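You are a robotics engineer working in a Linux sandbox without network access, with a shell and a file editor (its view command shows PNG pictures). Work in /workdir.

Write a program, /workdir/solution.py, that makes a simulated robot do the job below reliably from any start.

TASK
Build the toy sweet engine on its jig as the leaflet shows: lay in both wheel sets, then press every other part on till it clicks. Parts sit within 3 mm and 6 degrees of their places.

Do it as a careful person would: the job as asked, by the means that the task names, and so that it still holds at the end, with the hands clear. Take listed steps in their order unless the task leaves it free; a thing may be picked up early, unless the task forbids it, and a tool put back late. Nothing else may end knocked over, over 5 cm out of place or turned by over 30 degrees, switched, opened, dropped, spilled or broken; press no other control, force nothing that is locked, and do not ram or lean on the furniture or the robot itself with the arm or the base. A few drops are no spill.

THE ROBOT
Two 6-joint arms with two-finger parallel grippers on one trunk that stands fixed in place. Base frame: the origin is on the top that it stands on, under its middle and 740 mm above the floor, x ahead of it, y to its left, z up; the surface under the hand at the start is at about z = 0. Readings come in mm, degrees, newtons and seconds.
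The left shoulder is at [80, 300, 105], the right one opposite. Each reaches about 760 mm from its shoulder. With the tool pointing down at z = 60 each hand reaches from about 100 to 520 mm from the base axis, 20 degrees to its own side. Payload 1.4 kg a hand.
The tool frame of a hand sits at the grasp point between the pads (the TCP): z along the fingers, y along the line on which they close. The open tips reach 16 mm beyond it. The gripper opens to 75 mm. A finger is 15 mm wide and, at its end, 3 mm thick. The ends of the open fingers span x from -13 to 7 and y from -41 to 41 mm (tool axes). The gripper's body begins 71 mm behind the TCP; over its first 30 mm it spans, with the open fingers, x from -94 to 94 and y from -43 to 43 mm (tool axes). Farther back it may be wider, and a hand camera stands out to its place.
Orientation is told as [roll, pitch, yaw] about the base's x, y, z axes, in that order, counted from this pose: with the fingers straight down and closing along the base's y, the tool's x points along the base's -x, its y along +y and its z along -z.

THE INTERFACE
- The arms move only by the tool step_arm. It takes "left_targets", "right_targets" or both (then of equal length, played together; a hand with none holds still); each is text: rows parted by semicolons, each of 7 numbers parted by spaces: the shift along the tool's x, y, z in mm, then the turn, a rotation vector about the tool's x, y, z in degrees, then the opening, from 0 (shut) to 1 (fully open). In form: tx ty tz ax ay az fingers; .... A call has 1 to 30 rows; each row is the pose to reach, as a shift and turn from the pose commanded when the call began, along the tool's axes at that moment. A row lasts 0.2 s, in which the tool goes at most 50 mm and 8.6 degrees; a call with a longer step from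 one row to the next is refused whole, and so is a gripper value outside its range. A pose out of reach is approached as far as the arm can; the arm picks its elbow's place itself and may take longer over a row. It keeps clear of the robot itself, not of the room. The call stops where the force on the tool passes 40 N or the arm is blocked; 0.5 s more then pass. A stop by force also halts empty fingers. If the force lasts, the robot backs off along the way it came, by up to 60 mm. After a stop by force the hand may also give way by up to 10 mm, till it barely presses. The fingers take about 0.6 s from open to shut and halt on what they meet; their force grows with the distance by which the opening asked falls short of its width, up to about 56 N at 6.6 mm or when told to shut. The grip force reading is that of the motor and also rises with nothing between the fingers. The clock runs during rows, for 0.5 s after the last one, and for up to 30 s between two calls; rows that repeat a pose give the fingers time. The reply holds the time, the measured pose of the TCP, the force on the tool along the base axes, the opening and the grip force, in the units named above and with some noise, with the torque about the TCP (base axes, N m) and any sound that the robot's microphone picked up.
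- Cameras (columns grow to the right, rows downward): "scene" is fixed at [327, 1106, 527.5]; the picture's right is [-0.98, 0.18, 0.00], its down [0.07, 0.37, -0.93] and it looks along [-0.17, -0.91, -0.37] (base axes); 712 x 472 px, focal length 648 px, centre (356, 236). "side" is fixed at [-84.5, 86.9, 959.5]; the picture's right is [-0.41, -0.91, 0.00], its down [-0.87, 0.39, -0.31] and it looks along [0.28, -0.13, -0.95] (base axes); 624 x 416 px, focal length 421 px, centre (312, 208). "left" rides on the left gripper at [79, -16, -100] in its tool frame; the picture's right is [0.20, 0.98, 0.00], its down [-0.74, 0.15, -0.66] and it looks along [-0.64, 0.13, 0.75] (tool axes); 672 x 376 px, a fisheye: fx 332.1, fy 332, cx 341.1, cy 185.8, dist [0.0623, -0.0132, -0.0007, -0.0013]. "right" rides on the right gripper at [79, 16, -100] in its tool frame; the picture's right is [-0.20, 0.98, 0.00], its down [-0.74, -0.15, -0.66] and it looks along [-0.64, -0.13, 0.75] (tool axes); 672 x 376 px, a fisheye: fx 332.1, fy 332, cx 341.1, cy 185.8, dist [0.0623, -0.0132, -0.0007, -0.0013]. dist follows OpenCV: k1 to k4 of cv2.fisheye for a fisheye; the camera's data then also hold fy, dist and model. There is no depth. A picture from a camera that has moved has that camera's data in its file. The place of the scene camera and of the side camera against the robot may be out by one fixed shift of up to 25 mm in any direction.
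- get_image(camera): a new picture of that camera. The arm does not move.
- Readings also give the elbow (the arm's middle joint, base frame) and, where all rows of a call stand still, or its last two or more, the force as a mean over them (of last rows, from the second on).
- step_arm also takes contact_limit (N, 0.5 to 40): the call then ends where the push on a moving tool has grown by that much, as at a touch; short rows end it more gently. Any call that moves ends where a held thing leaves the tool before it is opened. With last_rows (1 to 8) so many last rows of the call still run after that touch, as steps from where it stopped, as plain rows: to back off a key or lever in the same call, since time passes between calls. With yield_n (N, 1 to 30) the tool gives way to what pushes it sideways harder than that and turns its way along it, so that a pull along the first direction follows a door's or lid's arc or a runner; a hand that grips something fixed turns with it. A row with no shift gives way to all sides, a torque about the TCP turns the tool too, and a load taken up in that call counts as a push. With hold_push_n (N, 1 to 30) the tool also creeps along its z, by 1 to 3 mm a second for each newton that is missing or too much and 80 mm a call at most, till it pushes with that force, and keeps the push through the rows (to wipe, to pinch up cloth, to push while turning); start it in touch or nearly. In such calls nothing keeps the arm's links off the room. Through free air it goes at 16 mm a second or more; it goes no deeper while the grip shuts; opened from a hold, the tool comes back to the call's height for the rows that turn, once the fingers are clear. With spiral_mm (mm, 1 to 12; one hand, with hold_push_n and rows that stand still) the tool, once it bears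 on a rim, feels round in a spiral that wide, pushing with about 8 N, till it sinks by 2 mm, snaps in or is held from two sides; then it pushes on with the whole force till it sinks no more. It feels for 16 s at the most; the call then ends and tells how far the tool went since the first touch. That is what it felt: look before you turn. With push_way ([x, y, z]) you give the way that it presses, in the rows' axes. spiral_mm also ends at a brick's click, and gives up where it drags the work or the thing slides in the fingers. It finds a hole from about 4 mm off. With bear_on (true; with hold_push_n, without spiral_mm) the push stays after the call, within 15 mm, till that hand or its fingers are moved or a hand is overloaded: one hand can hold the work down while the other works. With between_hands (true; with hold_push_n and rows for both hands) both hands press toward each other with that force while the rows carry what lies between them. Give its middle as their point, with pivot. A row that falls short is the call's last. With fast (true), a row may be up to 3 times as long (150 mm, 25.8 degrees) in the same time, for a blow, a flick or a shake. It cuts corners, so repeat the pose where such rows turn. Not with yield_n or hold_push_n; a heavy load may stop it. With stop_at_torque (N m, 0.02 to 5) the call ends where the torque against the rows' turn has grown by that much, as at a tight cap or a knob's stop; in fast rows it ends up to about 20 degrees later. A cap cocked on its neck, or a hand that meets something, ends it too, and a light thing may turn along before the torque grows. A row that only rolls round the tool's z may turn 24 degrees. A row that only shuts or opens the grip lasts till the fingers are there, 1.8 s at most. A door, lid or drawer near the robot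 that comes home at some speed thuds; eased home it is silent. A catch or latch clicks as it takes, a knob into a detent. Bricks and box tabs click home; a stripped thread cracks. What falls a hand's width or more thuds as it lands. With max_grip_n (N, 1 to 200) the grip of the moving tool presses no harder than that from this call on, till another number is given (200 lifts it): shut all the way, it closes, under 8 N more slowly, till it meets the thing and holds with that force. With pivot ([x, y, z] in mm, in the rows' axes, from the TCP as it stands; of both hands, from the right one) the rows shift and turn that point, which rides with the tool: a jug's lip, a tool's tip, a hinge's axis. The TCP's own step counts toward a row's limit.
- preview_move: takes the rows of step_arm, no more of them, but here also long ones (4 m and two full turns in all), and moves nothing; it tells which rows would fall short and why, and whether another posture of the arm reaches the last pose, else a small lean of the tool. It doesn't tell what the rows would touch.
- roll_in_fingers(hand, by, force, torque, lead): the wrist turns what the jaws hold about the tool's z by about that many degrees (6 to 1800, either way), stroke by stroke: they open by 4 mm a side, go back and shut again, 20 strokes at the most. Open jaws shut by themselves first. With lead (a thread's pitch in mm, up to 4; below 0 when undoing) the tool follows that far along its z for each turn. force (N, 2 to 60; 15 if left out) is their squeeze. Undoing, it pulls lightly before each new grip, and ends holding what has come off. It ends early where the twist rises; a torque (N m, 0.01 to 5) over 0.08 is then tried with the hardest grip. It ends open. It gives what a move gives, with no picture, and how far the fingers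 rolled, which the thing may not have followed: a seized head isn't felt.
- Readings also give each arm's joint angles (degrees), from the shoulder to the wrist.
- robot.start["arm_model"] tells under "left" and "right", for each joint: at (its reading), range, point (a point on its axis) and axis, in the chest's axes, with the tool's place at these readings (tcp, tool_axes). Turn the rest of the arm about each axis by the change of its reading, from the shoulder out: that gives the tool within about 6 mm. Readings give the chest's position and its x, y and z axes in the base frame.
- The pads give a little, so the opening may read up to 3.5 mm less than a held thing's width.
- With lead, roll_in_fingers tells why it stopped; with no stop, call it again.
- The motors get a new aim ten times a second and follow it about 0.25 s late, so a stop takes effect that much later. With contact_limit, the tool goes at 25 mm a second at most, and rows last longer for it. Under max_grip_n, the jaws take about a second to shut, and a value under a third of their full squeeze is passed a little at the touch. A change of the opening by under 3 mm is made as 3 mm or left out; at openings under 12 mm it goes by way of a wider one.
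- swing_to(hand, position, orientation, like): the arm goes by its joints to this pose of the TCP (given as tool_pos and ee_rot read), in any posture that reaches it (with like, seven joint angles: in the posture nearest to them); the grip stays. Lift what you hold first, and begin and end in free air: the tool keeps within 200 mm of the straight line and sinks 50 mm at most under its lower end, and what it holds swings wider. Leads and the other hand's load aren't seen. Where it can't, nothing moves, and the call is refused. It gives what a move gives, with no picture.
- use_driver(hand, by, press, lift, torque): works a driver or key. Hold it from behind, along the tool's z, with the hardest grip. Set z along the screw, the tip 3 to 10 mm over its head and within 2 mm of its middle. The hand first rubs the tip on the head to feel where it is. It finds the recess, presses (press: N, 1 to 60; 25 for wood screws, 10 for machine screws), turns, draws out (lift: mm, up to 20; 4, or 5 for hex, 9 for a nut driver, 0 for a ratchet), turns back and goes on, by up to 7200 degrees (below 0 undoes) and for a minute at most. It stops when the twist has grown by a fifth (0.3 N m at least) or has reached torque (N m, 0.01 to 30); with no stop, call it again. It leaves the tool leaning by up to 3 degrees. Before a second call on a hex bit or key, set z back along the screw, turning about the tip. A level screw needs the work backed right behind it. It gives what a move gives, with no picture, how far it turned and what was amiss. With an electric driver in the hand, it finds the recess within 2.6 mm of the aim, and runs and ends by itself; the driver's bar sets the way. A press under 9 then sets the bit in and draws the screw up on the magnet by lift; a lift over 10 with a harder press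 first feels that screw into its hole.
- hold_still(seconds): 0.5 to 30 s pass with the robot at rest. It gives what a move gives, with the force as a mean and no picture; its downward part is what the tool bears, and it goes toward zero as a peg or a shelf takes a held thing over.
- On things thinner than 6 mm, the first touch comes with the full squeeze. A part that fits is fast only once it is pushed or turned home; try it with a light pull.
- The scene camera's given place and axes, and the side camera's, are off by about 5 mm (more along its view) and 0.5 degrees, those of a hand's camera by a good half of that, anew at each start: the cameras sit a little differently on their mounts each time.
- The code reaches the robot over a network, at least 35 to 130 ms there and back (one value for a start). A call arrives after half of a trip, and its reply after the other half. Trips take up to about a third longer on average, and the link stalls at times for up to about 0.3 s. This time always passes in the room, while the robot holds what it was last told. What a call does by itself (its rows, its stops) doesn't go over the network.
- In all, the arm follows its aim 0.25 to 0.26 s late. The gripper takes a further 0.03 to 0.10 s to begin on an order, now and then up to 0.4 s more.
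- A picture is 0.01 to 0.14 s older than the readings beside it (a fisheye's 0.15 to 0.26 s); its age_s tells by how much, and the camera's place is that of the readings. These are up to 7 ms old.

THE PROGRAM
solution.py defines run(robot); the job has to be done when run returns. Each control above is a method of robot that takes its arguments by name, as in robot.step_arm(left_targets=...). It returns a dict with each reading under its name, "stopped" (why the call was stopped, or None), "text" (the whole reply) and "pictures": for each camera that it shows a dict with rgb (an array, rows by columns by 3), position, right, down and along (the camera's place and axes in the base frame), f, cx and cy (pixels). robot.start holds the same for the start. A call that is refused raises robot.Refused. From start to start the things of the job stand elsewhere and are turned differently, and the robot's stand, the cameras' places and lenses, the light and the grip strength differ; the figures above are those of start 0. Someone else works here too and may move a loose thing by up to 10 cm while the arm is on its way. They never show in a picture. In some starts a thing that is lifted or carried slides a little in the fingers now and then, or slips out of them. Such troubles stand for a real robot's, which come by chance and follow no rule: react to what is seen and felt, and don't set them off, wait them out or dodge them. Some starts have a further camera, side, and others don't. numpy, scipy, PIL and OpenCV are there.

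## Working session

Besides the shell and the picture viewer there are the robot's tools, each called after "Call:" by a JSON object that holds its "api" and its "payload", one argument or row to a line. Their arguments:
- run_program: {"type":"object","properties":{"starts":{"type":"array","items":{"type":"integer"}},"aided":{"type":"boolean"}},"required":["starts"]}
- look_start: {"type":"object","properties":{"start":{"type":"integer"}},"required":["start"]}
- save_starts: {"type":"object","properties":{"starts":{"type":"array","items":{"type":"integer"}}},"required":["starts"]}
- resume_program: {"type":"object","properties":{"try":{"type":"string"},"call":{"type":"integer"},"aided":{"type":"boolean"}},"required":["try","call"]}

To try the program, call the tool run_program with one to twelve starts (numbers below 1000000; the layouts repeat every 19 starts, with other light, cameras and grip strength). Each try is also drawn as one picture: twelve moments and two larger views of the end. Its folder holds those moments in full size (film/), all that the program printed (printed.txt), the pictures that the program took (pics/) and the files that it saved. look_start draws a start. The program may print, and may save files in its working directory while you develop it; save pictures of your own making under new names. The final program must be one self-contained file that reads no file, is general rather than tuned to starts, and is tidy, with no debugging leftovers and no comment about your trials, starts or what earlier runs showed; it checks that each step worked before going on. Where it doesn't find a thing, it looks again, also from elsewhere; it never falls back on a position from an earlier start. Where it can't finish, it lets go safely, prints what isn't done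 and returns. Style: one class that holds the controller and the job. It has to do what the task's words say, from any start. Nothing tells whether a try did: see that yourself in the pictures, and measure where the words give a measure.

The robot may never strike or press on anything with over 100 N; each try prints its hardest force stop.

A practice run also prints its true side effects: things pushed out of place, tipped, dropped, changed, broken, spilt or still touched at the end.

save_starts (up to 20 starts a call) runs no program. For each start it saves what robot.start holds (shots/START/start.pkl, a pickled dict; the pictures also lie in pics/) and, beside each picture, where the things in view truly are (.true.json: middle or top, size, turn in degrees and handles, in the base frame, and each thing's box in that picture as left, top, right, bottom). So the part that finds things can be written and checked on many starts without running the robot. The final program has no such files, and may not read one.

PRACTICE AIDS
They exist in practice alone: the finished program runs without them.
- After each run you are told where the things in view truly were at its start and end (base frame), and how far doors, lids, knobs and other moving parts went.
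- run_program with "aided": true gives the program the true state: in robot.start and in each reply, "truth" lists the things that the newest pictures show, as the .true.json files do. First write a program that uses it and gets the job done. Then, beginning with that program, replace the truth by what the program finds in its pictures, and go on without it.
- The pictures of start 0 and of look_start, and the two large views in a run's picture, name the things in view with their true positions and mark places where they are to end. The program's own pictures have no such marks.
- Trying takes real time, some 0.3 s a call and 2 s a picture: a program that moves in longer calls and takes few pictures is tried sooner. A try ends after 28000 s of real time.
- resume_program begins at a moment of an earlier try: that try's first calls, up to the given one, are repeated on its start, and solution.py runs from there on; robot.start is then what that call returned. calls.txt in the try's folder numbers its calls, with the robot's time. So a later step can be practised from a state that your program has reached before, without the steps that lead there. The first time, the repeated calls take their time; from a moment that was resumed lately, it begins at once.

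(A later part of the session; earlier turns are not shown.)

View /workdir/tmp/a.png

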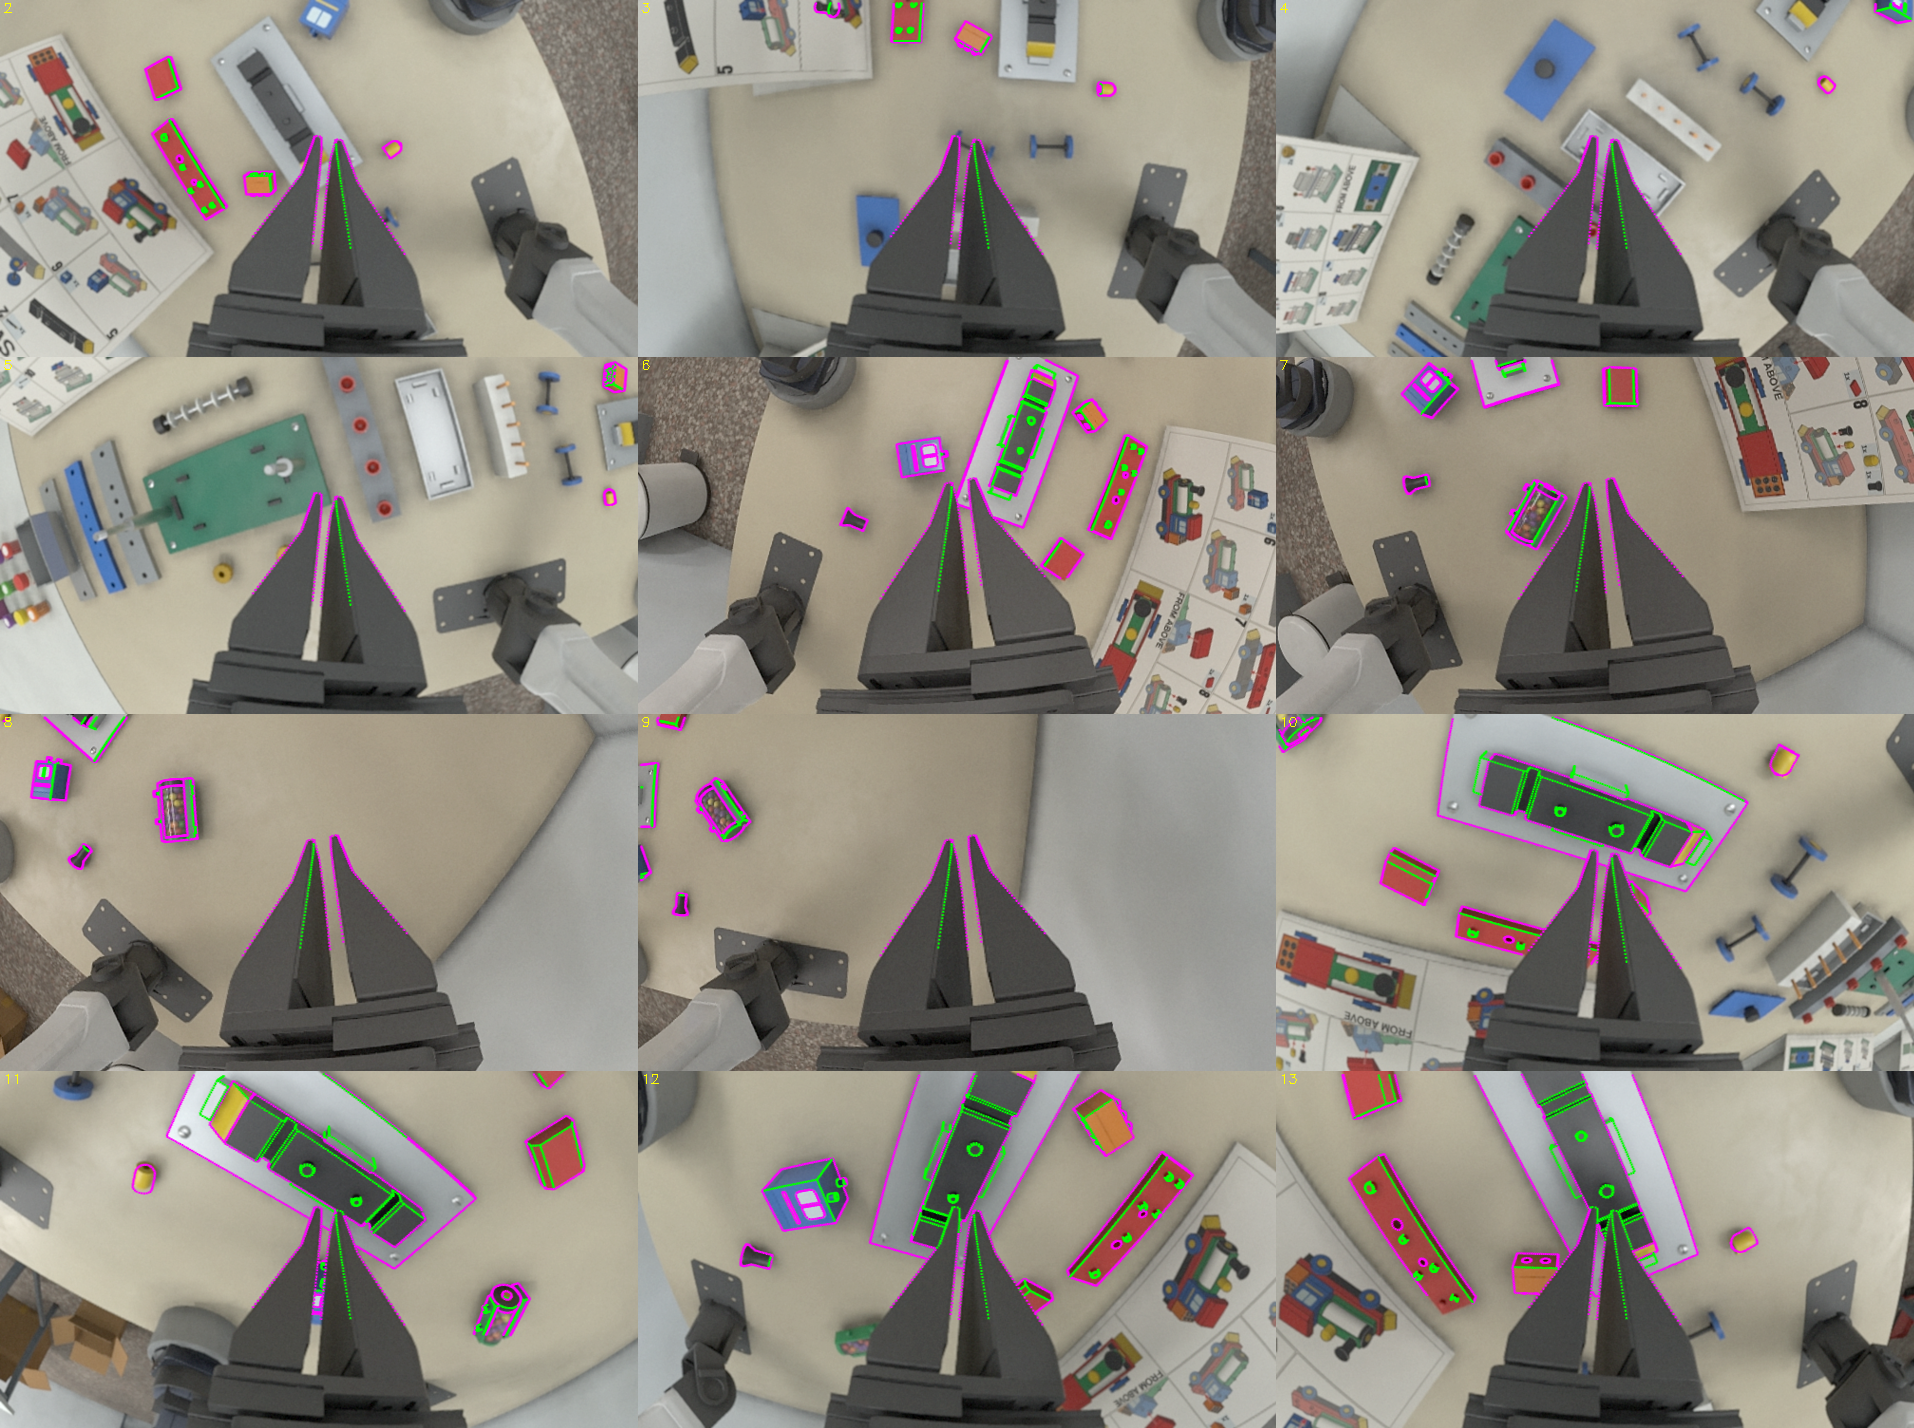

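View /workdir/tmp/b.png

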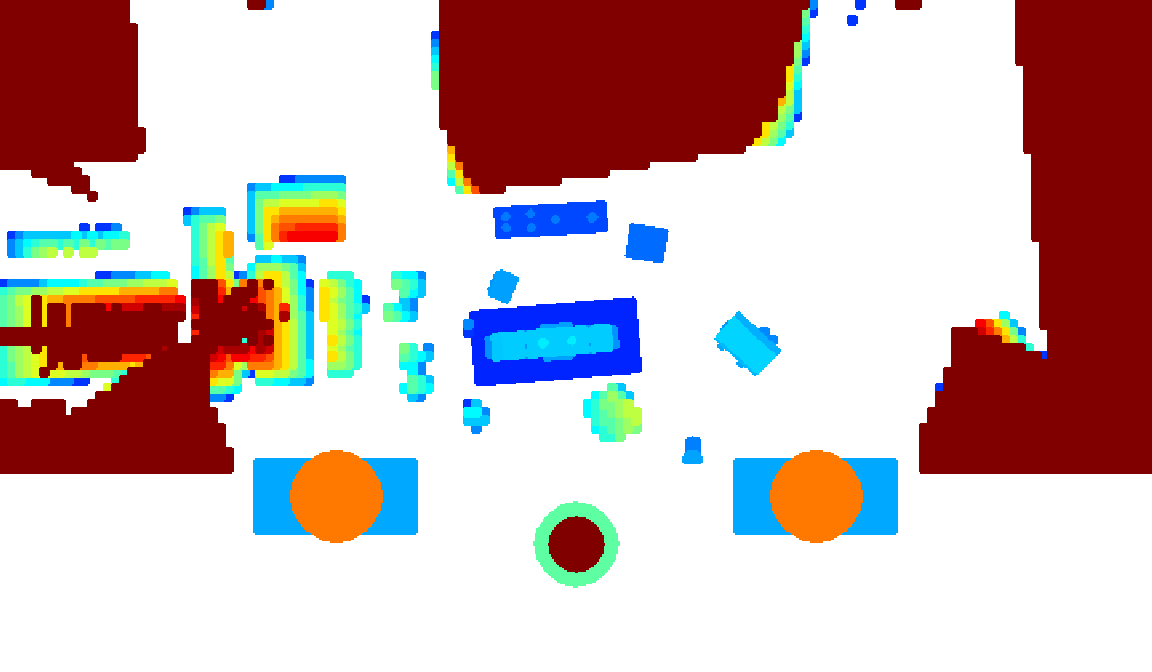

